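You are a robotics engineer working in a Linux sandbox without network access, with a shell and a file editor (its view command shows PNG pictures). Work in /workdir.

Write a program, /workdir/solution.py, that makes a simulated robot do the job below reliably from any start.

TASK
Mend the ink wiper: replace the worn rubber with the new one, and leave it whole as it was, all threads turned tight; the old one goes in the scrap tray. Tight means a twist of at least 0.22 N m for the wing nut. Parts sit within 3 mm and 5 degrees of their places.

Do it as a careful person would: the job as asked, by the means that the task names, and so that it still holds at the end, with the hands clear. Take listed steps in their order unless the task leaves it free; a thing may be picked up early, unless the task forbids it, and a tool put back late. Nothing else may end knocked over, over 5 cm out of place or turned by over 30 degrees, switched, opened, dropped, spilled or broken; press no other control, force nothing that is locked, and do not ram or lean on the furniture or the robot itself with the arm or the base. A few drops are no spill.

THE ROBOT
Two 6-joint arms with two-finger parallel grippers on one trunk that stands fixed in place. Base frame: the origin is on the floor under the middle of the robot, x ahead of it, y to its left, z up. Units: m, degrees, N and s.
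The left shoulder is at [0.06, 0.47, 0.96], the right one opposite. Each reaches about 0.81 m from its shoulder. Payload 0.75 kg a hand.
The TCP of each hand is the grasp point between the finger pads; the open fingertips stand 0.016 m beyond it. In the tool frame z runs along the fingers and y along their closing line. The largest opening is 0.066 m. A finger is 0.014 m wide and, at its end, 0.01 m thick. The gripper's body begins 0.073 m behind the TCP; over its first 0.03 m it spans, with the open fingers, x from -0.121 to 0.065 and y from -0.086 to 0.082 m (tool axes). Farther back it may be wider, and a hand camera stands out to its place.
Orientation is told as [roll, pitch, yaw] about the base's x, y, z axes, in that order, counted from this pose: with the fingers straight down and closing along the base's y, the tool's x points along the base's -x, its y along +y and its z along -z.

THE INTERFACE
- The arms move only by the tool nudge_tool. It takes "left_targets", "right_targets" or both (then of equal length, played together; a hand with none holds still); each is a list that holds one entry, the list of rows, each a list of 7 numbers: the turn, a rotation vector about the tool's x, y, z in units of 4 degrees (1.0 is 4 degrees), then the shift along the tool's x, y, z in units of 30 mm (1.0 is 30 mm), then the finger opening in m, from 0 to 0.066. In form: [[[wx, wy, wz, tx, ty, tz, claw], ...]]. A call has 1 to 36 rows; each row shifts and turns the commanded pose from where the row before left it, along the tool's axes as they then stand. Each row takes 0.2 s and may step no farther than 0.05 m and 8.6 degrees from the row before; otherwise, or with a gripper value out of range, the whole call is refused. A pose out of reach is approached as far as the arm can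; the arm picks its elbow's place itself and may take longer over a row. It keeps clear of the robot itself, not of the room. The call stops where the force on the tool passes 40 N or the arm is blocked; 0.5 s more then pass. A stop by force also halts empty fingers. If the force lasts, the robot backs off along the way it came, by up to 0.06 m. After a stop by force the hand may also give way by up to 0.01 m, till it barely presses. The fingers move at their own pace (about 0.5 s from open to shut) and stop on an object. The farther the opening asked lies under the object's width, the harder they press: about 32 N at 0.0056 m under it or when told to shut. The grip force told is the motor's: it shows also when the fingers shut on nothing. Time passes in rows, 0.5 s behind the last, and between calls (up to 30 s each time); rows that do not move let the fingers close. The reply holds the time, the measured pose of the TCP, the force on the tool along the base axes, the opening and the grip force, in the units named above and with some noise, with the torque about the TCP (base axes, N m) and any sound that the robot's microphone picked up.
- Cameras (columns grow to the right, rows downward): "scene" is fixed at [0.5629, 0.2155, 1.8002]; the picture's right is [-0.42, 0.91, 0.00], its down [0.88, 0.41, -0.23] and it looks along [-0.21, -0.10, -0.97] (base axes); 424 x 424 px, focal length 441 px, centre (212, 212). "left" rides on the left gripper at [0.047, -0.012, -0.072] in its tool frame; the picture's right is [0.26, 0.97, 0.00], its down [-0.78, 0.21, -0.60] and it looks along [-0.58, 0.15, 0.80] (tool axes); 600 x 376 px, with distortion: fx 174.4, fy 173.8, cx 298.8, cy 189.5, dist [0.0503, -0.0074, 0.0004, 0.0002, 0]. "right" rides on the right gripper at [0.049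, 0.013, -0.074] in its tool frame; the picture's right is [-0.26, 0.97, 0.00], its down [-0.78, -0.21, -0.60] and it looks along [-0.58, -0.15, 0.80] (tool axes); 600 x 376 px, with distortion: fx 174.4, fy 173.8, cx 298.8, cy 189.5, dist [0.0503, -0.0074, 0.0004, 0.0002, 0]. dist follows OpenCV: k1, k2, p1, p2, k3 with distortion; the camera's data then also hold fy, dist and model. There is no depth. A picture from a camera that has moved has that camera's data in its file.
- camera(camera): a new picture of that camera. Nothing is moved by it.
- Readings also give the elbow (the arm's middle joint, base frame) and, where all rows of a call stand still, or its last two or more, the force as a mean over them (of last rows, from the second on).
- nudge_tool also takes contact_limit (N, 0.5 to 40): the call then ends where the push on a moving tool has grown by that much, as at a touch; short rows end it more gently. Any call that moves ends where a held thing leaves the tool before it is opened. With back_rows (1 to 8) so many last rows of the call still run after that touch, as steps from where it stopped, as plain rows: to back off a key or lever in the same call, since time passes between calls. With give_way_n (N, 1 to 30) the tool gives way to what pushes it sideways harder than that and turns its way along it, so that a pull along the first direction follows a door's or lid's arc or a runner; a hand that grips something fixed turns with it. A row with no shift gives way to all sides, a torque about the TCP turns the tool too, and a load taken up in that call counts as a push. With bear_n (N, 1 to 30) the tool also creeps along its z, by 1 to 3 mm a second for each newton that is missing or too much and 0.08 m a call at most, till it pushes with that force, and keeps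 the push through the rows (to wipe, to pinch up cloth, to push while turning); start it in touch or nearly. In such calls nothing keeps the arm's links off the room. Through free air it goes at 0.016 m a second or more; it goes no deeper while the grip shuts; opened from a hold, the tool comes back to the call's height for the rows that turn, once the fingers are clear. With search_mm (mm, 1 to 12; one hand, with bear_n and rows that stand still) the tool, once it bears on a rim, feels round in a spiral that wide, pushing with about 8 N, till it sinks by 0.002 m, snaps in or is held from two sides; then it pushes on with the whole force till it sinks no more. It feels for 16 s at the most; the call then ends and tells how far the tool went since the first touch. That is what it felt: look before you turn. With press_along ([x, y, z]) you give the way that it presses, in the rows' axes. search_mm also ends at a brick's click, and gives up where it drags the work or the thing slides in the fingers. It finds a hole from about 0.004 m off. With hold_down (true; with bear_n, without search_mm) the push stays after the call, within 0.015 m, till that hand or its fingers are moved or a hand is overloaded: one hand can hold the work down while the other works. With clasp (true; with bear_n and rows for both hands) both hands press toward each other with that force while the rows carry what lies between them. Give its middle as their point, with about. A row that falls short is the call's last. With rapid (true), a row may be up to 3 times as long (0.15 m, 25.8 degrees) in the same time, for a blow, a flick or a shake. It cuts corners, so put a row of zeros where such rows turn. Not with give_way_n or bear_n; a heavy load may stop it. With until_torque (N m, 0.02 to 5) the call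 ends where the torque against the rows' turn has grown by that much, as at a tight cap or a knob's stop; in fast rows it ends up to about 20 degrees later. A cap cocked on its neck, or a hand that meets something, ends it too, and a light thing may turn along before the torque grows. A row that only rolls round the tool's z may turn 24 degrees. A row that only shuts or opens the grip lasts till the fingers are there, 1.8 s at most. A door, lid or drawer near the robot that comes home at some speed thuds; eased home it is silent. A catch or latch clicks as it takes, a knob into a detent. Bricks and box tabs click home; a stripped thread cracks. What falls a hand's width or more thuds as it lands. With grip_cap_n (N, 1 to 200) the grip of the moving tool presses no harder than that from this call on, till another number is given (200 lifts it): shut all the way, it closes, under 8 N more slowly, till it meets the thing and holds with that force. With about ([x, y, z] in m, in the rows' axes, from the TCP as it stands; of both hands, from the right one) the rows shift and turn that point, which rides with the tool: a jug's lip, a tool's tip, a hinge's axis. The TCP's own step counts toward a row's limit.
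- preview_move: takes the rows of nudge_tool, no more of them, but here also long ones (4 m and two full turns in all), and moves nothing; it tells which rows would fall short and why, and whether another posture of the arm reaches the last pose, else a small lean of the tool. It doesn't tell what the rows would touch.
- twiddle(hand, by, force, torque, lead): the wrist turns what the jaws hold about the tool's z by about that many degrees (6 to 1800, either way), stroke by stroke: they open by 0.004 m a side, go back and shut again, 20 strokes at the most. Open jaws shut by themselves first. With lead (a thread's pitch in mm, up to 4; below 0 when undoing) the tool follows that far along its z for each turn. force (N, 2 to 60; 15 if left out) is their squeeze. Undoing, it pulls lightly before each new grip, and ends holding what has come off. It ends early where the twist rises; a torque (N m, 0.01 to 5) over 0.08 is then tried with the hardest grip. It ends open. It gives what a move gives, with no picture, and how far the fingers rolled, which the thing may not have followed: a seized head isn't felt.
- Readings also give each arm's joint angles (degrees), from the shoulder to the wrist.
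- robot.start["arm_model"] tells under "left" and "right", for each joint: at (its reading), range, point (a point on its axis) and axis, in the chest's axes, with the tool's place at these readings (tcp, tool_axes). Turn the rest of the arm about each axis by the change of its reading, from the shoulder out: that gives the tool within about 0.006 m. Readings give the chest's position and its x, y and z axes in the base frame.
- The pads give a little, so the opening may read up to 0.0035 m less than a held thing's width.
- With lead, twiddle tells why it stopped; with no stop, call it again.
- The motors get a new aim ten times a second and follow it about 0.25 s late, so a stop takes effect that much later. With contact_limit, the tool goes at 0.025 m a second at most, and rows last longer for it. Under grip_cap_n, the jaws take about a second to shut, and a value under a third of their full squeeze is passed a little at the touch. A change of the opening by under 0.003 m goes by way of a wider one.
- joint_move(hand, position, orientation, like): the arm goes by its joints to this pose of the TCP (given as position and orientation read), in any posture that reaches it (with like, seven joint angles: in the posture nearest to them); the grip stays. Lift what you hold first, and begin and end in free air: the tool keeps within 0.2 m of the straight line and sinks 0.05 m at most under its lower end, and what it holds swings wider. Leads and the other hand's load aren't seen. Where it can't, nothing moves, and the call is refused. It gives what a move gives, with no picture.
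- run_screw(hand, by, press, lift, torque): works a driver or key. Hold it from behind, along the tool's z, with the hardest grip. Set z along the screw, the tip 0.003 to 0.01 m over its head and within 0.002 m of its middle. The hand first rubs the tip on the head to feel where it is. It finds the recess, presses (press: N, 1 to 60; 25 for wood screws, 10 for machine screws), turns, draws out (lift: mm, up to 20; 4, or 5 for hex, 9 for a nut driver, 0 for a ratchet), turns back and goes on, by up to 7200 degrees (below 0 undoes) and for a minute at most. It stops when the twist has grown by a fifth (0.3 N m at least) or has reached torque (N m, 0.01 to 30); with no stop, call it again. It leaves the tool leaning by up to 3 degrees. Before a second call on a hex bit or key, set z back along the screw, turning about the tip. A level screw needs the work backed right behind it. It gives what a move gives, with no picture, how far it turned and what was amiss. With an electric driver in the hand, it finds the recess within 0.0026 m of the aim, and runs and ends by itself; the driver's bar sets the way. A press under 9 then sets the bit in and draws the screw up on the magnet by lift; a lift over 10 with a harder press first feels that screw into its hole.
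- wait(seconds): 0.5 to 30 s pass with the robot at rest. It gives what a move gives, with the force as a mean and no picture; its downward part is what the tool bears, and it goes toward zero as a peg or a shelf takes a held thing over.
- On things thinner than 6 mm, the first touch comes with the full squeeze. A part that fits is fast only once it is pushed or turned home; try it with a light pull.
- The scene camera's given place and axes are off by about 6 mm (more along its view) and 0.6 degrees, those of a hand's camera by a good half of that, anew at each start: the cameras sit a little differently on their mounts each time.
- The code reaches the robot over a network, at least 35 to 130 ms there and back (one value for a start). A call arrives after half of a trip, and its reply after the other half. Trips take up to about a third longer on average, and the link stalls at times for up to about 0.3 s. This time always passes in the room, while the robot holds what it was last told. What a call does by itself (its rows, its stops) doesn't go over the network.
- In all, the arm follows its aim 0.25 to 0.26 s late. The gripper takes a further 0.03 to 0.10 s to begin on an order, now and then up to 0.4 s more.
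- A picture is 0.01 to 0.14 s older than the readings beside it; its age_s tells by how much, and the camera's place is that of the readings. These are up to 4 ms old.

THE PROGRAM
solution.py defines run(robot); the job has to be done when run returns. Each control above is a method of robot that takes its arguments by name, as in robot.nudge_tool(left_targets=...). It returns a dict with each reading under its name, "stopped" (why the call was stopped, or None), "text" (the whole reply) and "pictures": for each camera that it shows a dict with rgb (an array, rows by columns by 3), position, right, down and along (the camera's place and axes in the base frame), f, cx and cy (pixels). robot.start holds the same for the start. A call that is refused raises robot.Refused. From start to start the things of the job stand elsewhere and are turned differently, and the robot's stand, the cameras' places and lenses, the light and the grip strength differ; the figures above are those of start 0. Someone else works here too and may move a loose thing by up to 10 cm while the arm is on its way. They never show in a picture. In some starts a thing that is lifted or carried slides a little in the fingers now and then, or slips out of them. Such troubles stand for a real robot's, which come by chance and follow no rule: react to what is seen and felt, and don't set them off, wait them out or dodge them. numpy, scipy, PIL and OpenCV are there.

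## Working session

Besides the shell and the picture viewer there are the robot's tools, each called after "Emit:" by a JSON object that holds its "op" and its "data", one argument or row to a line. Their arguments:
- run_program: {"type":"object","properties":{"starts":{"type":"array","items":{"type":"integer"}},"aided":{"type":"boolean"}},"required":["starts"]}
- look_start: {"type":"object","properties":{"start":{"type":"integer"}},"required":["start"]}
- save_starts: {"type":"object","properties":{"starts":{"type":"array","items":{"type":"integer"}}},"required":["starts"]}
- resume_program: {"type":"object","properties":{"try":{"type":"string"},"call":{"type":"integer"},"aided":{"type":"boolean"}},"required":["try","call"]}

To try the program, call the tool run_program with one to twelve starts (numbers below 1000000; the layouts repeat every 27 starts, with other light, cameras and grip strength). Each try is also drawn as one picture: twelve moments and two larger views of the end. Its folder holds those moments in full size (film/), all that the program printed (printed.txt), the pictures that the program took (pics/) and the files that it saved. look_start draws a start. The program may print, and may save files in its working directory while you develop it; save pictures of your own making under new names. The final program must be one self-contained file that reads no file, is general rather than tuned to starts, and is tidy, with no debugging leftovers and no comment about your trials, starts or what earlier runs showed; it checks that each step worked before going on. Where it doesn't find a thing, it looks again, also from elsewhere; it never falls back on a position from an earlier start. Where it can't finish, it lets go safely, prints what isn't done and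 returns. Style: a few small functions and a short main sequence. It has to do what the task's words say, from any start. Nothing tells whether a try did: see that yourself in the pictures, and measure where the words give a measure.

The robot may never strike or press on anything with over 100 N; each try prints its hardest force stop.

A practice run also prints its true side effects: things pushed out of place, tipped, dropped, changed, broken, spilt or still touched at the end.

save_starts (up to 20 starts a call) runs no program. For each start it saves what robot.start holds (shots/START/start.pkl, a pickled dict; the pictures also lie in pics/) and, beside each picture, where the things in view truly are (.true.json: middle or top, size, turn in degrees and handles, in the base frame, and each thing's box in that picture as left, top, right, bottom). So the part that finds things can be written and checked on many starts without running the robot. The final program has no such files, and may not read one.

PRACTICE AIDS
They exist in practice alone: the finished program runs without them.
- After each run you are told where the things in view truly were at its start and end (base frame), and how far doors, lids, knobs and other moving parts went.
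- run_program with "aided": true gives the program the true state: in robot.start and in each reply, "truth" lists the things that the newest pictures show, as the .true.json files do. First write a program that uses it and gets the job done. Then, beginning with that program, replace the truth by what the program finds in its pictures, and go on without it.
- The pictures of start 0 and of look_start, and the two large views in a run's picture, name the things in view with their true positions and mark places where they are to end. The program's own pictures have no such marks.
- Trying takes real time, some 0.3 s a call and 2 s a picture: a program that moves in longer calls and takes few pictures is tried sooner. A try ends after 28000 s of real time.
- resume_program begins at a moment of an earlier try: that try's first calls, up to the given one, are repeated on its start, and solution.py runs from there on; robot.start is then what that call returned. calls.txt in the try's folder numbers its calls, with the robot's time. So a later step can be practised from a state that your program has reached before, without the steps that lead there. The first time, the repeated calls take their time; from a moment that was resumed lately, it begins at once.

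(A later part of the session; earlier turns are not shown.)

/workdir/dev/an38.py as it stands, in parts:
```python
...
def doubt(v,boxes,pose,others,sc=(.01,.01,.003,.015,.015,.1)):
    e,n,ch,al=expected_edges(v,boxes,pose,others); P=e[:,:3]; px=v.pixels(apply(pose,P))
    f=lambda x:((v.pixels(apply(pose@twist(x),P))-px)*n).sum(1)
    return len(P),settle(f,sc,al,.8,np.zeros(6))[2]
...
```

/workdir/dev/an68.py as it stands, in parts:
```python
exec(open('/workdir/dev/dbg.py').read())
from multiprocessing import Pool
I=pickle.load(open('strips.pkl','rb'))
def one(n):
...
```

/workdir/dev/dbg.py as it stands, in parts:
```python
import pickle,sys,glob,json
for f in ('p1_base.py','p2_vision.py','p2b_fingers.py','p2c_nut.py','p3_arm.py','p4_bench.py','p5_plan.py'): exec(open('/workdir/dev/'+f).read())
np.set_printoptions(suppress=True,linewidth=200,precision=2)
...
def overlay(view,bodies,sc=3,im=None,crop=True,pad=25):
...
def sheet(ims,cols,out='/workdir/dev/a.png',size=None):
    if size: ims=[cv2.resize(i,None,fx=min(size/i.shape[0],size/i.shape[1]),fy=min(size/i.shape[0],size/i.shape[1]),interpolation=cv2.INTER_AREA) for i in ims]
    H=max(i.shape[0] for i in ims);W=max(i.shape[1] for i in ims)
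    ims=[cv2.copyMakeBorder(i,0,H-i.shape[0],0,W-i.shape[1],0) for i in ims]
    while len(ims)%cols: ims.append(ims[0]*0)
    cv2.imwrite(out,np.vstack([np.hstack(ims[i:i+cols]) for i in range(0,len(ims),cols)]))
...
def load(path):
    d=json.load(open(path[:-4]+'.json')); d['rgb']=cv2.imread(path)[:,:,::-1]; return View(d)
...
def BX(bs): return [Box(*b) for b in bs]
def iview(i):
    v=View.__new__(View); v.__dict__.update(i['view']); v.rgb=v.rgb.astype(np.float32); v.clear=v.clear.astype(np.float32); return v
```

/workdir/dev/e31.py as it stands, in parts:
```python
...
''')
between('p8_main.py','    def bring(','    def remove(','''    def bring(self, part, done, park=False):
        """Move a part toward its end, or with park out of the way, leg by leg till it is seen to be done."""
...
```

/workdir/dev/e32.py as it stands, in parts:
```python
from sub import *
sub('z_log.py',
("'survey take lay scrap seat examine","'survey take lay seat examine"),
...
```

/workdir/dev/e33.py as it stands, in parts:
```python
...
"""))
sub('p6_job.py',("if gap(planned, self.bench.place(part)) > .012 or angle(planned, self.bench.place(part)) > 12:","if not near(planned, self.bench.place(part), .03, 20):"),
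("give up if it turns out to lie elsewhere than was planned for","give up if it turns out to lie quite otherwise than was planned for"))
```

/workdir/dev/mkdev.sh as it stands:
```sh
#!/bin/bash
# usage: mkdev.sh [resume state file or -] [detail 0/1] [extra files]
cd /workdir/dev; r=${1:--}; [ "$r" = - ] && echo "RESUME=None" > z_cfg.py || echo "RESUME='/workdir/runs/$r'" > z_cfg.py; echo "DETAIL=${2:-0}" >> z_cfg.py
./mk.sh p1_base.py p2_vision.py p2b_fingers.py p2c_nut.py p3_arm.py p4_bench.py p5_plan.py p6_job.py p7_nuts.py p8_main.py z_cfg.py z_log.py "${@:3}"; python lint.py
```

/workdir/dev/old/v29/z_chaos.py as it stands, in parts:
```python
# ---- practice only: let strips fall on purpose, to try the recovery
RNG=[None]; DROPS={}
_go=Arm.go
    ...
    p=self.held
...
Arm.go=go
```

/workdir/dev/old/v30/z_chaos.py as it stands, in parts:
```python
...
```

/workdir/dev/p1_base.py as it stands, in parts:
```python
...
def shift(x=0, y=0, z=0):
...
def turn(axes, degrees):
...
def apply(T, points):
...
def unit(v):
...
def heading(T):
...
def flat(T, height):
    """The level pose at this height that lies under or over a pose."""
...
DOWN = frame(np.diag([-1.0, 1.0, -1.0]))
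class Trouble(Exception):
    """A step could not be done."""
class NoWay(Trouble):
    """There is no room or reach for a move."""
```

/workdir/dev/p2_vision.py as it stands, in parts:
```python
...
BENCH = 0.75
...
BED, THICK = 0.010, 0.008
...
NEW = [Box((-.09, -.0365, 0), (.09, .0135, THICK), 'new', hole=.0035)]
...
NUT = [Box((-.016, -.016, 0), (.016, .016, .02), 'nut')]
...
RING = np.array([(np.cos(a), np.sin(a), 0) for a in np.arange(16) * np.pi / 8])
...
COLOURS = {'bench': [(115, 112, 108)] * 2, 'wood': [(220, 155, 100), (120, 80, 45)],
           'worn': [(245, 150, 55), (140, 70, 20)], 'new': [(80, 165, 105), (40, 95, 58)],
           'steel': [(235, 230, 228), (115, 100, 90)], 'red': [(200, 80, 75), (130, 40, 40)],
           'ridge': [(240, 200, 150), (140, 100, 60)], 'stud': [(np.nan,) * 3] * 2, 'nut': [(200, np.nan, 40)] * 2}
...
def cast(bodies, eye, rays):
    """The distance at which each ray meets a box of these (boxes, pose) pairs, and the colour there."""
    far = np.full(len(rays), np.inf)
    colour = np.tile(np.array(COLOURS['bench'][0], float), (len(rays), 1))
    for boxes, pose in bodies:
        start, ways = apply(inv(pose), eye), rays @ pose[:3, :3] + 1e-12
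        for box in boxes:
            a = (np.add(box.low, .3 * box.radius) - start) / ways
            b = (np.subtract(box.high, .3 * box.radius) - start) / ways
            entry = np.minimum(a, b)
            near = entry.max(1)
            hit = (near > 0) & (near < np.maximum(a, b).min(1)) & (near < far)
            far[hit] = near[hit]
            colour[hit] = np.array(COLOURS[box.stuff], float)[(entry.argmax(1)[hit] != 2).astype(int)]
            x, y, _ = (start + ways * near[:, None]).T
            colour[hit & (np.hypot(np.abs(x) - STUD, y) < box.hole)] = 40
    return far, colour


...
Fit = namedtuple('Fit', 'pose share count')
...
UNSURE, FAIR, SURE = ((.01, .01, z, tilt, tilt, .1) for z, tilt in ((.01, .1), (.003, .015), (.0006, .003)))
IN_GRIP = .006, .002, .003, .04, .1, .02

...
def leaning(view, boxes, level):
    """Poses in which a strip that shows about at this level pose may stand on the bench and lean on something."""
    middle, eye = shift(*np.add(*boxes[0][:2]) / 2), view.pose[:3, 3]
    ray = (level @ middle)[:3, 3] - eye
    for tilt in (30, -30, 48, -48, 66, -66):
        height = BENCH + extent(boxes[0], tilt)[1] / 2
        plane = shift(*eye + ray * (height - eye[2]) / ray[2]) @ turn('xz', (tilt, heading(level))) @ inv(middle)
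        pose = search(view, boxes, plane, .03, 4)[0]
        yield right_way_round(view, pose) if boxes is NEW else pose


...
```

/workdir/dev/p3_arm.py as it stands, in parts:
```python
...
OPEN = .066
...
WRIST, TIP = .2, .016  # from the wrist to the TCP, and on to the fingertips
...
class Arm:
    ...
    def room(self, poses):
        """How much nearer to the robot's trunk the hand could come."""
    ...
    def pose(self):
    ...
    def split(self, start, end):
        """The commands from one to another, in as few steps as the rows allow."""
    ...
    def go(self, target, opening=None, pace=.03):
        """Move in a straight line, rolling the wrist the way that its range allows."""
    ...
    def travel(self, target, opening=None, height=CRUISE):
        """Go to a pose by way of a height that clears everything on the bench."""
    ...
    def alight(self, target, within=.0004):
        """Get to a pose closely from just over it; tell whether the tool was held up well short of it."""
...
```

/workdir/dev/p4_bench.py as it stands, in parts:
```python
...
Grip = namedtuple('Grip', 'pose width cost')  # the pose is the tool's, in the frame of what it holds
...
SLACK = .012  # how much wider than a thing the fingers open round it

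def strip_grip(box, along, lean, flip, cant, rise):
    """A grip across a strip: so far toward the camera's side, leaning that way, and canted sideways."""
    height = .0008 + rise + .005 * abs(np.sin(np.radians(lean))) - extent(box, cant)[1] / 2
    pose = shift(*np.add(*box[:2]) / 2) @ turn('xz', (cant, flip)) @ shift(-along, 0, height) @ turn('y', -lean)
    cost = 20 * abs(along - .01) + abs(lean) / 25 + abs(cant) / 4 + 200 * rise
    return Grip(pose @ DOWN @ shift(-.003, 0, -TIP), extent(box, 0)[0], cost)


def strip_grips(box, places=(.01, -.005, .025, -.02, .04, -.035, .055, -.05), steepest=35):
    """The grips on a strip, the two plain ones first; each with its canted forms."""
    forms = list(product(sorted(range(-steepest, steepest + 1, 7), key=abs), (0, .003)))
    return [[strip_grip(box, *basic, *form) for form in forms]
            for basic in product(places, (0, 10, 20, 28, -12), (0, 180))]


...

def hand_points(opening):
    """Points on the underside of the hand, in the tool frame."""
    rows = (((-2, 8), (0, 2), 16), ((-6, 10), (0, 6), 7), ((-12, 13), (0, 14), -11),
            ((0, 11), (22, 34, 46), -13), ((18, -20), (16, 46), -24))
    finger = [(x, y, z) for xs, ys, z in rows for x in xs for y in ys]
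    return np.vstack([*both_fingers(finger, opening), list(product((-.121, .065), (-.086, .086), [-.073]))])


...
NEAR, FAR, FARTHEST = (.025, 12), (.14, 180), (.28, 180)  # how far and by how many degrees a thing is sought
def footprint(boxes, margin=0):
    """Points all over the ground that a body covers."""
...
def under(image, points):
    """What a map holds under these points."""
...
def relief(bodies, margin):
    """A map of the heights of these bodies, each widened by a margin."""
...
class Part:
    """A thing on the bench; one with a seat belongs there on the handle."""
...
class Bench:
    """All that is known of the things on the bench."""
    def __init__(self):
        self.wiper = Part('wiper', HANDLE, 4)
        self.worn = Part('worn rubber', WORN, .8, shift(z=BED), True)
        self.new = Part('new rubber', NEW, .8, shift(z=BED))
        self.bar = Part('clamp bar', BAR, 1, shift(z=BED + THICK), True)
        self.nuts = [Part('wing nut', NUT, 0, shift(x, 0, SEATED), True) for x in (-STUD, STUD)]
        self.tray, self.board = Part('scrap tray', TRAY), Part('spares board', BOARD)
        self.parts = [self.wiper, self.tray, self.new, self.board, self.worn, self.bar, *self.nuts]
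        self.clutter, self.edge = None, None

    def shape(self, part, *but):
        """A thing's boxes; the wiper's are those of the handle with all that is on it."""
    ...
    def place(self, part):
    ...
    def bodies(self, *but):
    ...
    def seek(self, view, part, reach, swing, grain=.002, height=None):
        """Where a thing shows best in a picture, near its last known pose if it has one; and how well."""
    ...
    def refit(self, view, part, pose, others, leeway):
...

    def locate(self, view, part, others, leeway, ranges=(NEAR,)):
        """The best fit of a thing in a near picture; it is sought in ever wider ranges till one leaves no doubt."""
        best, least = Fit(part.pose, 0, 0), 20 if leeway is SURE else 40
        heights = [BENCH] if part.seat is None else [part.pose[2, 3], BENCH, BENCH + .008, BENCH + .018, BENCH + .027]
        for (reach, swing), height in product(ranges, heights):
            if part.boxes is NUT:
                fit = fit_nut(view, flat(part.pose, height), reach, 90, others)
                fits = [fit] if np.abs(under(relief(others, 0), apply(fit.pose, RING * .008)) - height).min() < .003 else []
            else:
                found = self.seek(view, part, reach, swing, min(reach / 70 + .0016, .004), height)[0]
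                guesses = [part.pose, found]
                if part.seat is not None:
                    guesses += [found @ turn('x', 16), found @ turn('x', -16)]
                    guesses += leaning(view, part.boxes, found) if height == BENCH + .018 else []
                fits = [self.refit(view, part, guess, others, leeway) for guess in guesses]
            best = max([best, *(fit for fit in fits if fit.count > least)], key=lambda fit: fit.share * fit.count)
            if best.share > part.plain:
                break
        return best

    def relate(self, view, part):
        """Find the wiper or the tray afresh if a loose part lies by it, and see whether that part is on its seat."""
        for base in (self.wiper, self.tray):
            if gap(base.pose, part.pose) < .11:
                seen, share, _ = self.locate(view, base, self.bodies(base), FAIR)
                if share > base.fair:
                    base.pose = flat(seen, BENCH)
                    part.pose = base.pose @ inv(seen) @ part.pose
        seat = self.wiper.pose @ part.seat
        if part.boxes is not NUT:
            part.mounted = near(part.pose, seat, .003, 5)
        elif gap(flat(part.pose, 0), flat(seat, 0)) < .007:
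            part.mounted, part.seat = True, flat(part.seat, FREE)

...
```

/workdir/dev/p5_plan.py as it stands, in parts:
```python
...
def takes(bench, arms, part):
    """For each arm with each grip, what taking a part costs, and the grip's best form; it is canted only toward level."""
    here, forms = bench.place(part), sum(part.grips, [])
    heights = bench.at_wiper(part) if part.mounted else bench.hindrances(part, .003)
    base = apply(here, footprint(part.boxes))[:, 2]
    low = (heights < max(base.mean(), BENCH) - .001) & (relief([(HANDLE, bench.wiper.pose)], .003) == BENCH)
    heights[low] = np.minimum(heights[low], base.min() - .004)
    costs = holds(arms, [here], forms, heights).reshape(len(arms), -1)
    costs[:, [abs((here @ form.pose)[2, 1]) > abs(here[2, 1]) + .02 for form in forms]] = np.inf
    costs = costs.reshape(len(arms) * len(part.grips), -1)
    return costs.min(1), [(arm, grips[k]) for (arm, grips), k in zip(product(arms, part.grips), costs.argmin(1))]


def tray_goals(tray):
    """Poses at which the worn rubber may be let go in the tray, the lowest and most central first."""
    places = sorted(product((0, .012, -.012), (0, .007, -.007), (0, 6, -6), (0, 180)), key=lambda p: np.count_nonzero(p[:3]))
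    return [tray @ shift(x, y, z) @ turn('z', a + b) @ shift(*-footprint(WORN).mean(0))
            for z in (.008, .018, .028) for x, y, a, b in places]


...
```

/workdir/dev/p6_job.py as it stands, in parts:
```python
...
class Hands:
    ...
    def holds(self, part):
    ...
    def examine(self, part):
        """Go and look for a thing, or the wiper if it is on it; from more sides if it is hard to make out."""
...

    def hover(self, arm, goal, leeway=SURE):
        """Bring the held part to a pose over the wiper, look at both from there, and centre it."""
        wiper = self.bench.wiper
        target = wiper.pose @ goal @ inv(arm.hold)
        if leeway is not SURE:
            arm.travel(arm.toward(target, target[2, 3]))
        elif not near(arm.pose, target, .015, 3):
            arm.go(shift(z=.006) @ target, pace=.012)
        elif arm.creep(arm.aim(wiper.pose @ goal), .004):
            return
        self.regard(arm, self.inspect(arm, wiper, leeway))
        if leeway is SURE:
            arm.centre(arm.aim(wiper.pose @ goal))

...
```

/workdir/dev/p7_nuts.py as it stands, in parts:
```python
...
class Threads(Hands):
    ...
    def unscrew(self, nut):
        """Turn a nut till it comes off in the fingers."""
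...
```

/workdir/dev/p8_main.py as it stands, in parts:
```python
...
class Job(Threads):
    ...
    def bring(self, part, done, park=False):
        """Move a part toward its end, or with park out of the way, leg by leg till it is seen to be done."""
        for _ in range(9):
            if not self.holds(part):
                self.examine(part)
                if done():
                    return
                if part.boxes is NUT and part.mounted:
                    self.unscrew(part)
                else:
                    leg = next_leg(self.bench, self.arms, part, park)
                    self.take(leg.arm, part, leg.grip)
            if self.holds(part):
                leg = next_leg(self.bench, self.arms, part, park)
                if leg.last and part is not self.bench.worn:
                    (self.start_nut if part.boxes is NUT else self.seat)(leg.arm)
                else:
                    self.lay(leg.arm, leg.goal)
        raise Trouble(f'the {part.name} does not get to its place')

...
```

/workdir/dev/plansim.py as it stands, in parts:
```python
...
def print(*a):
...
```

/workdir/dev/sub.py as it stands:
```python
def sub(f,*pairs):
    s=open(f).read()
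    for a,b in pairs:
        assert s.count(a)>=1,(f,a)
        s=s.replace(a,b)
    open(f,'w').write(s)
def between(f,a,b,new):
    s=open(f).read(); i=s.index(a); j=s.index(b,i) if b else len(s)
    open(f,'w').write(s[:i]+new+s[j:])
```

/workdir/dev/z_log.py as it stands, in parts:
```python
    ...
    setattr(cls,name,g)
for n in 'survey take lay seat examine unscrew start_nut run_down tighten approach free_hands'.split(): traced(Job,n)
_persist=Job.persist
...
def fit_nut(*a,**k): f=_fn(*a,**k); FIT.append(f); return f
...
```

```bash
cd /workdir/runs; for d in 02[2-9]_* 03*; do [ -f $d/log.txt ] || continue; grep -q CHAOS $d/log.txt && continue; awk -v d=$d '/STOP.*(left|slip|held|leaves)|does not sit/{print d, substr($0,1,130); w=1; next} w&&/locate (new|worn|clamp|wing)/{n=split($0,a," s0| s1"); print "      ", $3,$4,$5, substr(a[n],1,140); w=0}' $d/log.txt; done | sed -E 's/ +/ /g' | cut -c1-170 | head -80
```

```text
022_start0 1106 c860 STOP stopped in row 14 (left hand): the torque grew by the amount asked; the commanded pose is now the measured one
022_start0 1193 c929 STOP stopped in row 4 (left hand): the torque grew by the amount asked; the commanded pose is now the measured one
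022_start0 1279 c996 STOP stopped in row 3 (left hand): the torque grew by the amount asked; the commanded pose is now the measured one
022_start21 101 c78 STOP stopped in row 1 (right hand): the held thing left the tool; the commanded pose is now the measured one
022_start8 196 c162 STOP stopped in row 12 (right hand): the held thing left the tool; the commanded pose is now the measured one
023_start12 519 c413 STOP stopped in row 4 (right hand): the held thing left the tool; the commanded pose is now the measured one
 locate worn rubber .94 n195 k4 d[0.37, 0.33, 0.45] [ 383.3 -140.1 750.8 -27.6] worn[ 368. -138. 754.]y-26.0t180
023_start12 577 c449 STOP stopped in row 18 (right hand): the held thing left the tool; the commanded pose is now the measured one
 locate worn rubber .94 n198 k4 d[0.21, 0.07, 0.33] [ 413.4 -270.7 778. -100.2] worn[ 392. -255. 780.]y-100.0t170
023_start12 803 c627 TROUBLE the new rubber does not sit in the fingers as it should
023_start21 1177 c942 STOP stopped in row 7 (left hand): the torque grew by the amount asked; the commanded pose is now the measured one
 locate wing nut1 .87 n231 k1 [ 409. -195.7 750. 0.2] wing[394. 33. 785.]y113.0t0 wing[ 414. -214. 759.]y0.0t0
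026_start12 719 c535 STOP stopped in row 5 (right hand): the held thing left the tool; the commanded pose is now the measured one
 locate new rubber .00 n212 k4 d[0.15, 0.18, 0.3] [299.1 100.7 758.3 82. ] new[295. 114. 767.]y85.0t26
026_start15 1058 c812 STOP stopped in row 27 (left hand): the torque grew by the amount asked; the commanded pose is now the measured one
 locate wing nut1 .84 n218 k1 [ 496.2 -181.6 750. -2.8] wing[388. 33. 785.]y73.0t0 wing[ 506. -186. 759.]y0.0t0
026_start8 1070 c865 STOP stopped in row 14 (left hand): the torque grew by the amount asked; the commanded pose is now the measured one
 locate wing nut1 .83 n183 k1 [ 523.6 -288.6 750. 5.7] wing[286. -23. 785.]y-77.0t0 wing[ 520. -280. 759.]y5.0t0
027_start29 1205 c1007 STOP stopped in row 29 (left hand): the torque grew by the amount asked; the commanded pose is now the measured one
 locate wing nut1 .80 n182 k1 [ 417.5 -286.5 750. -0.8] wing[362. 62. 785.]y75.0t0 wing[ 417. -295. 759.]y-1.0t0
027_start32 990 c869 STOP stopped in row 1 (left hand): the held thing left the tool; the commanded pose is now the measured one
 locate wing nut0 .83 n309 k5 [ 566.1 313.1 777. -135.6] wing[562. 303. 791.]y-133.0t0 wing[491. 397. 767.]y-2.0t0
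027_start32 1438 c1243 STOP stopped in row 1 (left hand): the held thing left the tool; the commanded pose is now the measured one
027_start34 61 c48 TROUBLE the wiper does not sit in the fingers as it should
027_start34 63 c49 STOP stopped in row 1 (left hand): the held thing left the tool; the commanded pose is now the measured one
 locate wing nut0 .84 n332 k1 [510.8 417.6 758. -3.5] wing[515. 427. 767.]y-3.0t0 wing[458. 90. 785.]y-103.0t0
027_start36 1321 c1032 STOP stopped in row 28 (left hand): the torque grew by the amount asked; the commanded pose is now the measured one
 locate wing nut1 .79 n191 k1 [ 464.3 -270.9 750. -0.6] wing[447. 65. 785.]y83.0t0 wing[ 467. -258. 759.]y-2.0t0
027_start38 1107 c875 STOP stopped in row 27 (left hand): the torque grew by the amount asked; the commanded pose is now the measured one
 locate wing nut1 .86 n203 k1 [ 519.6 -254.7 750. -1.7] wing[369. 87. 785.]y76.0t0 wing[ 526. -260. 759.]y2.0t0
027_start45 621 c500 STOP stopped in row 11 (right hand): the held thing left the tool; the commanded pose is now the measured one
 locate worn rubber .90 n191 k4 d[0.13, 0.19, 0.49] [ 382.4 -250.9 754.3 -170.8] worn[ 381. -238. 765.]y-172.0t26
027_start49 645 c507 STOP stopped in row 4 (right hand): the held thing left the tool; the commanded pose is now the measured one
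 locate worn rubber .80 n130 k32 d[0.23, 0.71, 0.67] [424.2 21. 761.5 -70.6] worn[351. -4. 772.]y-72.0t52
029_start55 1035 c913 STOP stopped in row 12 (left hand): the torque grew by the amount asked; the commanded pose is now the measured one
 locate wing nut1 .87 n214 k1 [ 542.2 -228.5 750. -0.8] wing[316. 39. 785.]y153.0t0 wing[ 553. -220. 759.]y1.0t0
029_start57 1291 c1233 TROUBLE the wing nut does not sit in the fingers as it should
 locate wing nut0 .76 n187 k1 [311.5 220.7 750. -2.4] wing[320. 231. 759.]y-4.0t0 wing[ 525. -265. 759.]y45.0t0
029_start57 1510 c1451 STOP stopped in row 1 (left hand): the held thing left the tool; the commanded pose is now the measured one
 locate wing nut0 .48 n157 k6 [451.2 -38.8 750. 113.4] wing[383. 105. 776.]y124.0t83 wing[ 525. -265. 759.]y45.0t0
029_start58 946 c819 STOP stopped in row 4 (left hand): the torque grew by the amount asked; the commanded pose is now the measured one
 locate wing nut1 .87 n186 k1 [ 556. -269.5 750. -0.5] wing[347. 74. 785.]y45.0t0 wing[ 563. -254. 759.]y1.0t0
029_start64 955 c866 STOP stopped in row 10 (left hand): the torque grew by the amount asked; the commanded pose is now the measured one
029_start64 976 c889 STOP stopped in row 4 (left hand): the torque grew by the amount asked; the commanded pose is now the measured one
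029_start64 986 c899 STOP stopped in row 3 (left hand): the torque grew by the amount asked; the commanded pose is now the measured one
029_start64 995 c909 STOP stopped in row 3 (left hand): the torque grew by the amount asked; the commanded pose is now the measured one
029_start64 1005 c920 STOP stopped in row 3 (left hand): the torque grew by the amount asked; the commanded pose is now the measured one
029_start64 1012 c927 STOP stopped in row 3 (left hand): the torque grew by the amount asked; the commanded pose is now the measured one
029_start64 1019 c936 STOP stopped in row 3 (left hand): the torque grew by the amount asked; the commanded pose is now the measured one
029_start64 1026 c943 STOP stopped in row 3 (left hand): the torque grew by the amount asked; the commanded pose is now the measured one
029_start64 1036 c953 STOP stopped in row 3 (left hand): the torque grew by the amount asked; the commanded pose is now the measured one
029_start64 1042 c960 STOP stopped in row 4 (left hand): the torque grew by the amount asked; the commanded pose is now the measured one
029_start64 1052 c971 STOP stopped in row 3 (left hand): the torque grew by the amount asked; the commanded pose is now the measured one
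029_start64 1068 c990 STOP stopped in row 4 (left hand): the torque grew by the amount asked; the commanded pose is now the measured one
029_start64 1081 c1004 STOP stopped in row 3 (left hand): the torque grew by the amount asked; the commanded pose is now the measured one
 locate wing nut1 .80 n236 k1 [498.5 223. 750. 90.5] wing[356. 183. 785.]y89.0t0 wing[503. 236. 759.]y90.0t0
029_start64 1369 c1243 STOP stopped in row 14 (left hand): the torque grew by the amount asked; the commanded pose is now the measured one
 locate worn rubber .93 n194 k4 d[0.23, 0.24, 0.83] [ 450.9 -72.5 752. -173.8] worn[461. -51. 758.]y-174.0t0
029_start68 961 c834 STOP stopped in row 26 (left hand): the torque grew by the amount asked; the commanded pose is now the measured one
 locate wing nut1 .85 n208 k1 [ 469.6 -314.7 750. -1. ] wing[413. 43. 785.]y81.0t0 wing[ 474. -294. 759.]y-1.0t0
029_start70 988 c882 STOP stopped in row 20 (left hand): the torque grew by the amount asked; the commanded pose is now the measured one
 locate wing nut1 .84 n196 k1 [ 321. -271.9 750. 1. ] wing[330. 47. 785.]y-66.0t0 wing[ 313. -264. 759.]y5.0t0
029_start71 696 c602 STOP stopped in row 3 (left hand): the held thing left the tool; the commanded pose is now the measured one
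 locate new rubber .00 n227 k4 d[0.24, 0.15, 0.33] [434.4 549.6 749.7 -31.3] new[423. 540. 754.]y-34.0t0
029_start71 1218 c1048 STOP stopped in row 22 (left hand): the torque grew by the amount asked; the commanded pose is now the measured one
 locate wing nut1 .85 n204 k1 [ 483. -254.7 750. -0.1] wing[351. 56. 785.]y111.0t0 wing[ 489. -246. 759.]y-2.0t0
029_start74 1053 c852 STOP stopped in row 28 (left hand): the torque grew by the amount asked; the commanded pose is now the measured one
 locate wing nut1 .84 n183 k1 [507.4 287.3 750. -0.8] wing[401. 137. 785.]y87.0t0 wing[488. 280. 759.]y-1.0t0
029_start74 1390 c1114 STOP stopped in row 14 (left hand): the torque grew by the amount asked; the commanded pose is now the measured one
 locate worn rubber .97 n230 k4 d[0.14, 0.17, 0.67] [ 417.1 -184.6 752.1 -177.1] worn[ 401. -178. 758.]y-179.0t0
029_start75 54 c49 STOP stopped in row 10 (right hand): the held thing left the tool; the commanded pose is now the measured one
 locate wing nut0 .83 n408 k1 [552.2 236.6 750. 85.8] wing[562. 251. 759.]y85.0t0 wing[365. -58. 787.]y-90.0t3
029_start77 623 c555 TROUBLE the new rubber does not sit in the fingers as it should
029_start77 634 c568 TROUBLE the new rubber does not sit in the fingers as it should
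 locate new rubber .00 n165 k4 d[0.23, 0.12, 0.4] [411.4 384.6 749.2 0. ] new[421. 387. 754.]y-1.0t0
029_start78 1029 c917 STOP stopped in row 20 (left hand): the torque grew by the amount asked; the commanded pose is now the measured one
 locate wing nut1 .00 n367 k1 [ 310.5 -412.3 750. 74.8] wing[332. 64. 785.]y106.0t0 wing[ 317. -274. 759.]y0.0t0
030_start57 1103 c1016 STOP stopped in row 13 (left hand): the torque grew by the amount asked; the commanded pose is now the measured one
 locate wing nut1 .83 n227 k1 [ 522.6 -269.1 750. 46.1] wing[367. 85. 785.]y168.0t0 wing[ 527. -265. 759.]y48.0t0
030_start75 1129 c994 STOP stopped in row 27 (left hand): the torque grew by the amount asked; the commanded pose is now the measured one
```

```bash
cd /workdir/dev; mkdir -p old/v31; cp p*.py old/v31/; python - <<'E'
from sub import *
sub('p2_vision.py',
("""            colour[hit] = np.array(COLOURS[box.stuff], float)[(entry.argmax(1)[hit] != 2).astype(int)]
""","""            (top, side), face = np.array(COLOURS[box.stuff], float), entry.argmax(1)[hit]
            upward = -np.sign(ways[hit, face]) * pose[2, face]
            colour[hit] = side + np.maximum(upward, 0)[:, None] * (top - side)
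"""),
("for tilt in (30, -30, 48, -48, 66, -66):","for tilt in (32, -32, 55, -55, 80, -80):"),
("IN_GRIP = .006, .002, .003, .04, .1, .02","LYING, IN_GRIP = (.01, .01, .01, .02, .1, .1), (.006, .002, .003, .04, .1, .02)"))
between('p4_bench.py',"    def locate(self","    def relate(",'''    def fits(self, view, part, others, leeway, reach, swing, height):
        """The ways in which a thing may lie at one height and within one range of where it was."""
        if part.boxes is NUT:
            fit = fit_nut(view, flat(part.pose, height), reach, 90, others)
            return [fit] if np.abs(under(relief(others, 0), apply(fit.pose, RING * .008)) - height).min() < .003 else []
        found = self.seek(view, part, reach, swing, min(reach / 70 + .0016, .004), height)[0]
        guesses = [part.pose, found]
        if part.seat is not None:
            if (level := self.refit(view, part, found, others, LYING)).share > .9:
                return [level]
            guesses += [found @ turn('x', 16), found @ turn('x', -16)]
            guesses += leaning(view, part.boxes, found) if height == BENCH + .018 else []
        return [self.refit(view, part, guess, others, leeway) for guess in guesses]

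    def locate(self, view, part, others, leeway, ranges=(NEAR,)):
        """The best fit of a thing in a near picture; it is sought in ever wider ranges till one leaves no doubt."""
        best, least = Fit(part.pose, 0, 0), 20 if leeway is SURE else 40
        heights = [BENCH] if part.seat is None else [part.pose[2, 3], BENCH, BENCH + .008, BENCH + .018, BENCH + .027]
        for (reach, swing), height in product(ranges, heights):
            fits = self.fits(view, part, others, leeway, reach, swing, height)
            best = max([best, *(fit for fit in fits if fit.count > least)], key=lambda fit: fit.share * fit.count)
            if best.share > part.plain:
                break
        return best

''')
E
cat > an69.py <<'E'
exec(open('/workdir/dev/dbg.py').read())
from multiprocessing import Pool
I=pickle.load(open('strips.pkl','rb')); idx=[]; seen={}
for n,i in enumerate(I):
    t=i['truth']['tilt']; key=(i['run'],i['name'],t//8,tuple((i['tool'][:3,3]/.015).round()),round(heading(i['tool'])/20))
    if 24<t<156 and key not in seen: seen[key]=1; idx.append(n)
def one(n):
    i=I[n]; b=Bench(); part={'clamp bar':b.bar,'new rubber':b.new,'worn rubber':b.worn}[i['name']]; part.mounted=False; part.pose=flat(i['guess'],BENCH)
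    return tuple(b.locate(iview(i),part,[(BX(x),p) for x,p in i['others']],UNSURE,(NEAR,FAR))),part.boxes
with Pool(2) as p: L=p.map(one,idx)
ims=[]
for n,((P,s,c),boxes) in zip(idx,L):
    i=I[n]; t=i['truth']; mid=apply(P,np.add(*boxes[0][:2])/2)
    print(n,i['run'][-2:],i['call'],i['name'][0],'true tilt',t['tilt'],'found',round(np.degrees(np.arccos(P[2,2]))),'s%.2f'%s,c,'dc',((mid-t['centre'])*1000).round(),'dyaw',round((heading(P)-t['yaw']+90)%180-90))
    im=overlay(iview(i),[(boxes,P)],2,pad=40); im=cv2.resize(im,None,fx=min(380/im.shape[0],380/im.shape[1]),fy=min(380/im.shape[0],380/im.shape[1])); cv2.putText(im,str(n),(5,20),0,.7,(0,255,255),2); ims.append(im)
pickle.dump(ims,open('ims.pkl','wb')); sheet(ims[:30],6)
E
time OMP_NUM_THREADS=1 python an69.py
```

```text
18 32 800 n true tilt 32 found 31 s1.00 218 dc [ 1.  9. -1.] dyaw 0
19 32 802 n true tilt 32 found 30 s0.90 182 dc [ 2. 13.  2.] dyaw 1
20 32 804 n true tilt 32 found 31 s0.98 152 dc [ 1. 12.  2.] dyaw 1
25 32 904 n true tilt 28 found 26 s1.00 205 dc [1. 9. 2.] dyaw 1
26 32 906 n true tilt 28 found 25 s0.94 144 dc [-5. 11.  2.] dyaw 1
27 32 908 n true tilt 28 found 25 s0.91 143 dc [-5. 10.  1.] dyaw 1
63 34 697 w true tilt 59 found 60 s0.70 162 dc [-14.   8.  -8.] dyaw -4
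64 34 701 w true tilt 59 found 50 s0.79 220 dc [-6. -1. -5.] dyaw -1
73 34 1383 w true tilt 59 found 57 s0.86 151 dc [-2.  2.  3.] dyaw -2
75 34 1401 w true tilt 59 found 57 s0.85 152 dc [-2.  2.  3.] dyaw -2
76 34 1410 w true tilt 59 found 57 s0.90 150 dc [-4.  2.  4.] dyaw -2
77 34 1415 w true tilt 59 found 62 s0.93 118 dc [ 1.  0. -1.] dyaw -3
83 34 1460 w true tilt 59 found 61 s0.85 231 dc [ 1.  3. -5.] dyaw -3
84 34 1463 w true tilt 59 found 60 s0.72 198 dc [ 3.  5. -7.] dyaw -2
87 34 1474 w true tilt 59 found 61 s0.83 225 dc [ 2.  3. -5.] dyaw -3
89 34 1483 w true tilt 59 found 60 s0.92 240 dc [ 1.  2. -7.] dyaw -2
90 34 1487 w true tilt 59 found 61 s0.92 202 dc [ 5.  3. -1.] dyaw 4
91 34 1491 w true tilt 59 found 60 s0.90 243 dc [ 1.  4. -7.] dyaw -2
99 34 1592 w true tilt 140 found 42 s0.96 180 dc [-6.  2.  4.] dyaw -2
100 34 1594 w true tilt 140 found 42 s0.95 172 dc [-4.  2.  6.] dyaw -2
101 34 1596 w true tilt 140 found 33 s0.65 158 dc [-7.  3.  5.] dyaw -2
103 34 1600 w true tilt 140 found 42 s0.96 178 dc [-6.  2.  5.] dyaw -2
104 34 1602 w true tilt 140 found 42 s0.94 124 dc [-4.  1.  6.] dyaw -2
106 34 1606 w true tilt 140 found 42 s0.95 129 dc [-4.  2.  5.] dyaw -2
107 34 1608 w true tilt 140 found 41 s0.92 141 dc [-3.  1.  5.] dyaw -2
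108 38 481 c true tilt 90 found 70 s1.00 149 dc [-2.  4. -5.] dyaw -2
119 39 499 w true tilt 34 found 33 s0.85 162 dc [-12.   3.  -1.] dyaw -1
120 39 501 w true tilt 34 found 32 s0.87 191 dc [-10.   2.  -2.] dyaw -1
121 39 503 w true tilt 34 found 34 s0.86 196 dc [-12.   3.  -2.] dyaw -1
123 39 507 w true tilt 34 found 32 s0.74 208 dc [-12.   4.  -1.] dyaw -1
151 40 676 w true tilt 33 found 33 s0.98 216 dc [ 4. -2.  1.] dyaw 1
152 40 678 w true tilt 33 found 32 s0.91 182 dc [ 4. -3.  0.] dyaw 1
153 40 680 w true tilt 33 found 31 s0.74 158 dc [ 3. -6. -0.] dyaw 0
161 40 825 n true tilt 57 found 56 s0.99 212 dc [ 7. -3.  1.] dyaw 1
162 40 827 n true tilt 57 found 57 s0.97 237 dc [ 9. -4.  2.] dyaw 1
163 40 829 n true tilt 57 found 57 s0.86 213 dc [10. -5.  2.] dyaw 1
164 40 877 n true tilt 57 found 56 s0.97 199 dc [ 7. -3.  0.] dyaw 1
165 40 881 n true tilt 57 found 58 s0.92 196 dc [ 7. -6. -3.] dyaw 0
166 40 883 n true tilt 57 found 57 s0.89 195 dc [ 7. -7. -2.] dyaw 0
176 46 532 w true tilt 56 found 57 s0.87 144 dc [ 2.  3. -0.] dyaw -2
177 46 536 w true tilt 56 found 57 s0.67 132 dc [ 2. 21. -0.] dyaw -1
178 46 541 w true tilt 56 found 56 s0.87 154 dc [ 0.  3. -1.] dyaw -2
181 46 554 w true tilt 56 found 30 s0.57 126 dc [ 17.  31. -10.] dyaw 0
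182 46 559 w true tilt 56 found 57 s0.86 155 dc [ 0.  3. -1.] dyaw -3
183 46 563 w true tilt 56 found 57 s0.82 151 dc [-9. 10.  2.] dyaw 0
184 46 568 w true tilt 56 found 58 s0.87 117 dc [1. 3. 1.] dyaw -3
187 46 579 w true tilt 56 found 59 s0.90 199 dc [ 2. -0. -1.] dyaw -3
188 46 581 w true tilt 56 found 58 s0.89 170 dc [ 1.  1. -2.] dyaw -3
189 46 628 w true tilt 57 found 57 s0.85 147 dc [ 2.  4. -0.] dyaw -3
191 46 637 w true tilt 57 found 57 s0.87 152 dc [ 0.  4. -0.] dyaw -3
192 46 641 w true tilt 57 found 57 s0.75 179 dc [-10.   8.   2.] dyaw 0
193 46 646 w true tilt 57 found 57 s0.86 112 dc [ 0.  2. -0.] dyaw -2
194 46 650 w true tilt 57 found 15 s1.00 123 dc [ 49. -12. -22.] dyaw -2
195 46 655 w true tilt 57 found 57 s0.95 209 dc [ 2.  6. -1.] dyaw -3
197 46 664 w true tilt 57 found 58 s0.87 121 dc [ 1.  3. -0.] dyaw -3
198 46 668 w true tilt 57 found 62 s0.76 108 dc [ 8. 28. -4.] dyaw -1
202 46 689 w true tilt 57 found 60 s0.98 198 dc [ 2. -3.  0.] dyaw -3
207 46 704 w true tilt 57 found 59 s0.88 163 dc [ 0.  1. -1.] dyaw -3
212 46 725 w true tilt 57 found 57 s0.89 156 dc [ 0.  4. -1.] dyaw -2
214 46 734 w true tilt 57 found 57 s0.86 166 dc [-0.  4. -0.] dyaw -3
223 46 784 w true tilt 57 found 57 s0.94 225 dc [ 3.  5. -0.] dyaw -3
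225 46 802 w true tilt 57 found 57 s0.94 225 dc [ 2.  5. -0.] dyaw -3
227 46 815 w true tilt 57 found 57 s0.70 142 dc [-9. 12.  2.] dyaw -1
232 46 838 w true tilt 57 found 57 s0.95 210 dc [ 2.  6. -1.] dyaw -3
235 46 846 w true tilt 57 found 65 s0.61 103 dc [ -1.   9. -14.] dyaw -1
237 46 860 w true tilt 57 found 26 s0.57 68 dc [ 30.  42. -21.] dyaw -1
real	1m51.976s
user	3m38.403s
sys	0m0.645s
```

```bash
cd /workdir/dev; python - <<'E'
from sub import *
sub('p4_bench.py',
("""def strip_grip(box, along, lean, flip, cant, rise):
    \"\"\"A grip across a strip: so far toward the camera's side, leaning that way, and canted sideways.\"\"\"
""","""def strip_grip(box, along, lean, flip, cant, rise, steepest):
    \"\"\"A grip across a strip: so far toward the camera's side, leaning that way, and canted sideways.\"\"\"
"""),
("abs(cant) / 4 + 200 * rise","3.5 * abs(cant) / steepest + 550 * rise"),
("strip_grip(box, *basic, *form)","strip_grip(box, *basic, *form, steepest)"),
("""

def hand_points(""","""PUSHES = [Grip(shift(along, 0, -depth) @ turn('z', a) @ DOWN @ shift(z=-TIP), -SLACK, 20 * abs(along) + .02 / depth)
          for along, depth, a in product((0, .025, -.025), (.012, .009, .006, .004), range(0, 360, 90))]


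def hand_points("""))
sub('p5_plan.py',("base.min() - .004)","base.min() - .0015)"),
("def tray_goals(",'''def leans(bench, arms, part):
    """Whether a strip stands so steeply that it cannot be gripped."""
    slope = abs(bench.place(part)[2, 1])
    return slope > .65 or (slope > .25 and np.isinf(takes(bench, arms, part)[0].min()))


def push_over(bench, arm, part):
    """The tool's poses before and after it pushes a leaning strip's upper edge to the side that has more room."""
    pose, box, heights = part.pose, part.boxes[0], relief(bench.bodies(part), .003)
    top = max(apply(pose, list(product([0], (box.low[1], box.high[1]), (0, THICK)))), key=lambda corner: corner[2])
    edge = min((shift(*top) @ turn('z', heading(pose) + a) for a in (0, 180)),
               key=lambda e: under(heights, apply(e @ shift(y=.04), footprint(NEW))).max() - .1 * pose[2, 2] * (e.T @ pose)[1, 2])
    way = [edge @ shift(y=y) for y in np.linspace(-.018, .05, 8)]
    costs = holds([arm], way, PUSHES, heights).sum(0)
    if np.isinf(costs.min()):
        raise NoWay(f'there is no way to push the {part.name} over')
    return [place @ PUSHES[costs.argmin()].pose for place in (way[0], way[-1])]


def tray_goals('''))
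sub('p6_job.py',
("""        if part.seat is not None:
            bench.relate(views[-1], part)
""","""        if part.seat is not None:
            bench.relate(views[-1], part)
        return arm
"""),
("    def hover(self",'''    def topple(self, arm, part):
        """Make a leaning strip fall flat."""
        start, end = push_over(self.bench, arm, part)
        arm.travel(shift(z=.02) @ start, 0)
        if arm.alight(start, .001):
            raise Trouble(f'the fingers met something behind the {part.name}')
        arm.go(end, pace=.006)
        arm.go(shift(z=.03) @ end, OPEN)
        part.pose = flat(shift(*(end - start)[:3, 3] / 2) @ part.pose, BENCH)

    def hover(self'''))
sub('p8_main.py',("""                self.examine(part)
                if done():""","""                arm = self.examine(part)
                if done():"""),
("""                    self.unscrew(part)
                else:
                    leg""","""                    self.unscrew(part)
                elif leans(self.bench, self.arms, part):
                    self.topple(arm, part)
                else:
                    leg"""))
sub('z_log.py',("'survey take lay","'survey take topple lay"))
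E
grep -n "PUSHES" -B3 -A3 p4_bench.py | head -20; grep -n "e.T @ pose" p5_plan.py
```

```text
24-             for lean in (0, 14, 28) for flip in (90, -90)]
25-HANDLE_GRIPS = sum(strip_grips(HANDLE[3]._replace(low=(-.09, .031, BED + .001)), (.01, -.005), 14), [])
26-CLAMPED_GRIPS = sum(strip_grips(placed(BAR, z=BED + THICK)[0], (.01, -.005), 14), [])
27:PUSHES = [Grip(shift(along, 0, -depth) @ turn('z', a) @ DOWN @ shift(z=-TIP), -SLACK, 20 * abs(along) + .02 / depth)
28-          for along, depth, a in product((0, .025, -.025), (.012, .009, .006, .004), range(0, 360, 90))]
29-
30-
43:               key=lambda e: under(heights, apply(e @ shift(y=.04), footprint(NEW))).max() - .1 * pose[2, 2] * (e.T @ pose)[1, 2])
```

```bash
cd /workdir/dev; python - <<'E'
from sub import *
between('p5_plan.py',"def push_over(","def tray_goals(",'''def push_over(bench, arm, part):
    """The tool's poses before and after it pushes a strip's upper edge: against its lean, or to the side with more room."""
    pose, box, heights = part.pose, part.boxes[0], relief(bench.bodies(part), .003)
    top = max(apply(pose, list(product([0], (box.low[1], box.high[1]), (0, THICK)))), key=lambda corner: corner[2])
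    edges, costs = [shift(*top) @ turn('z', heading(pose) + a) for a in (0, 180)], []
    for edge in edges:
        ahead = under(heights, apply(edge @ shift(y=.04), footprint(NEW))).max()
        path = holds([arm], [edge @ shift(y=y) for y in np.linspace(*PUSH, 8)], PUSH_GRIPS, heights)
        costs.append(path.mean(0) + 100 * ahead - 10 * pose[2, 2] * edge[:, 1] @ pose[:, 2])
    if np.isinf(np.min(costs)):
        raise NoWay(f'there is no way to push the {part.name} over')
    side, grip = np.unravel_index(np.argmin(costs), np.shape(costs))
    return [edges[side] @ shift(y=y) @ PUSH_GRIPS[grip].pose for y in PUSH]


''')
sub('p4_bench.py',("""PUSHES = [Grip(shift(along, 0, -depth) @ turn('z', a) @ DOWN @ shift(z=-TIP), -SLACK, 20 * abs(along) + .02 / depth)
          for along, depth, a in product((0, .025, -.025), (.012, .009, .006, .004), range(0, 360, 90))]
""","""PUSH = -.018, .05  # from how far behind a strip's upper edge to how far past it the shut fingers push
PUSH_GRIPS = [Grip(shift(along, 0, -depth) @ turn('z', a) @ DOWN @ shift(z=-TIP), -SLACK, 20 * abs(along) + .02 / depth)
              for along, depth, a in product((0, .025, -.025), (.012, .009, .006, .004), range(0, 360, 90))]
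"""))
sub('p6_job.py',("arm.go(shift(z=.03) @ end, OPEN)","arm.go(shift(z=.03) @ end)"))
E
cat > an70.py <<'E'
exec(open('/workdir/dev/an69.py').read().split('with Pool')[0])
class FA:
    def effort(s,p): return np.zeros(len(p))
for n in (18,25,63,75,89,99,108,119,151,161,176,202,223):
    i=I[n]; (P,s,c),boxes=one(n); others=[(BX(x),p) for x,p in i['others']]
    class FB:
        def bodies(s,p): return others
    part=Part('x',boxes); part.pose=P
    try:
        a,b=push_over(FB(),FA(),part); print(n,i['truth']['tilt'],'tip z',round((a[2,3]-TIP-BENCH)*1000,1),'away',round(float(unit((b-a)[:3,3])@P[:3,2]*np.sign(P[2,2])),2),'top',round((apply(P,footprint(boxes))[:,2].max()-BENCH)*1000))
    except NoWay as e: print(n,e)
E
python an70.py
```

```text
18 32 tip z 26.3 away 0.51 top 39
25 28 tip z 25.4 away 0.44 top 36
63 59 tip z 30.7 away 0.87 top 42
75 59 tip z 37.4 away 0.84 top 46
89 59 tip z 31.0 away 0.87 top 38
99 140 tip z 35.1 away 0.66 top 41
108 90 tip z 30.2 away 0.94 top 39
119 34 tip z 30.6 away 0.55 top 30
151 33 tip z 31.6 away 0.54 top 35
161 57 tip z 34.9 away 0.83 top 43
176 56 tip z 33.7 away 0.84 top 42
202 57 tip z 34.7 away 0.86 top 45
223 57 tip z 33.7 away 0.84 top 42
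```

```bash
cd /workdir/dev; ./mkdev.sh - 0 z_chaos.py
```

```text
undefined set()
unused [] []
```

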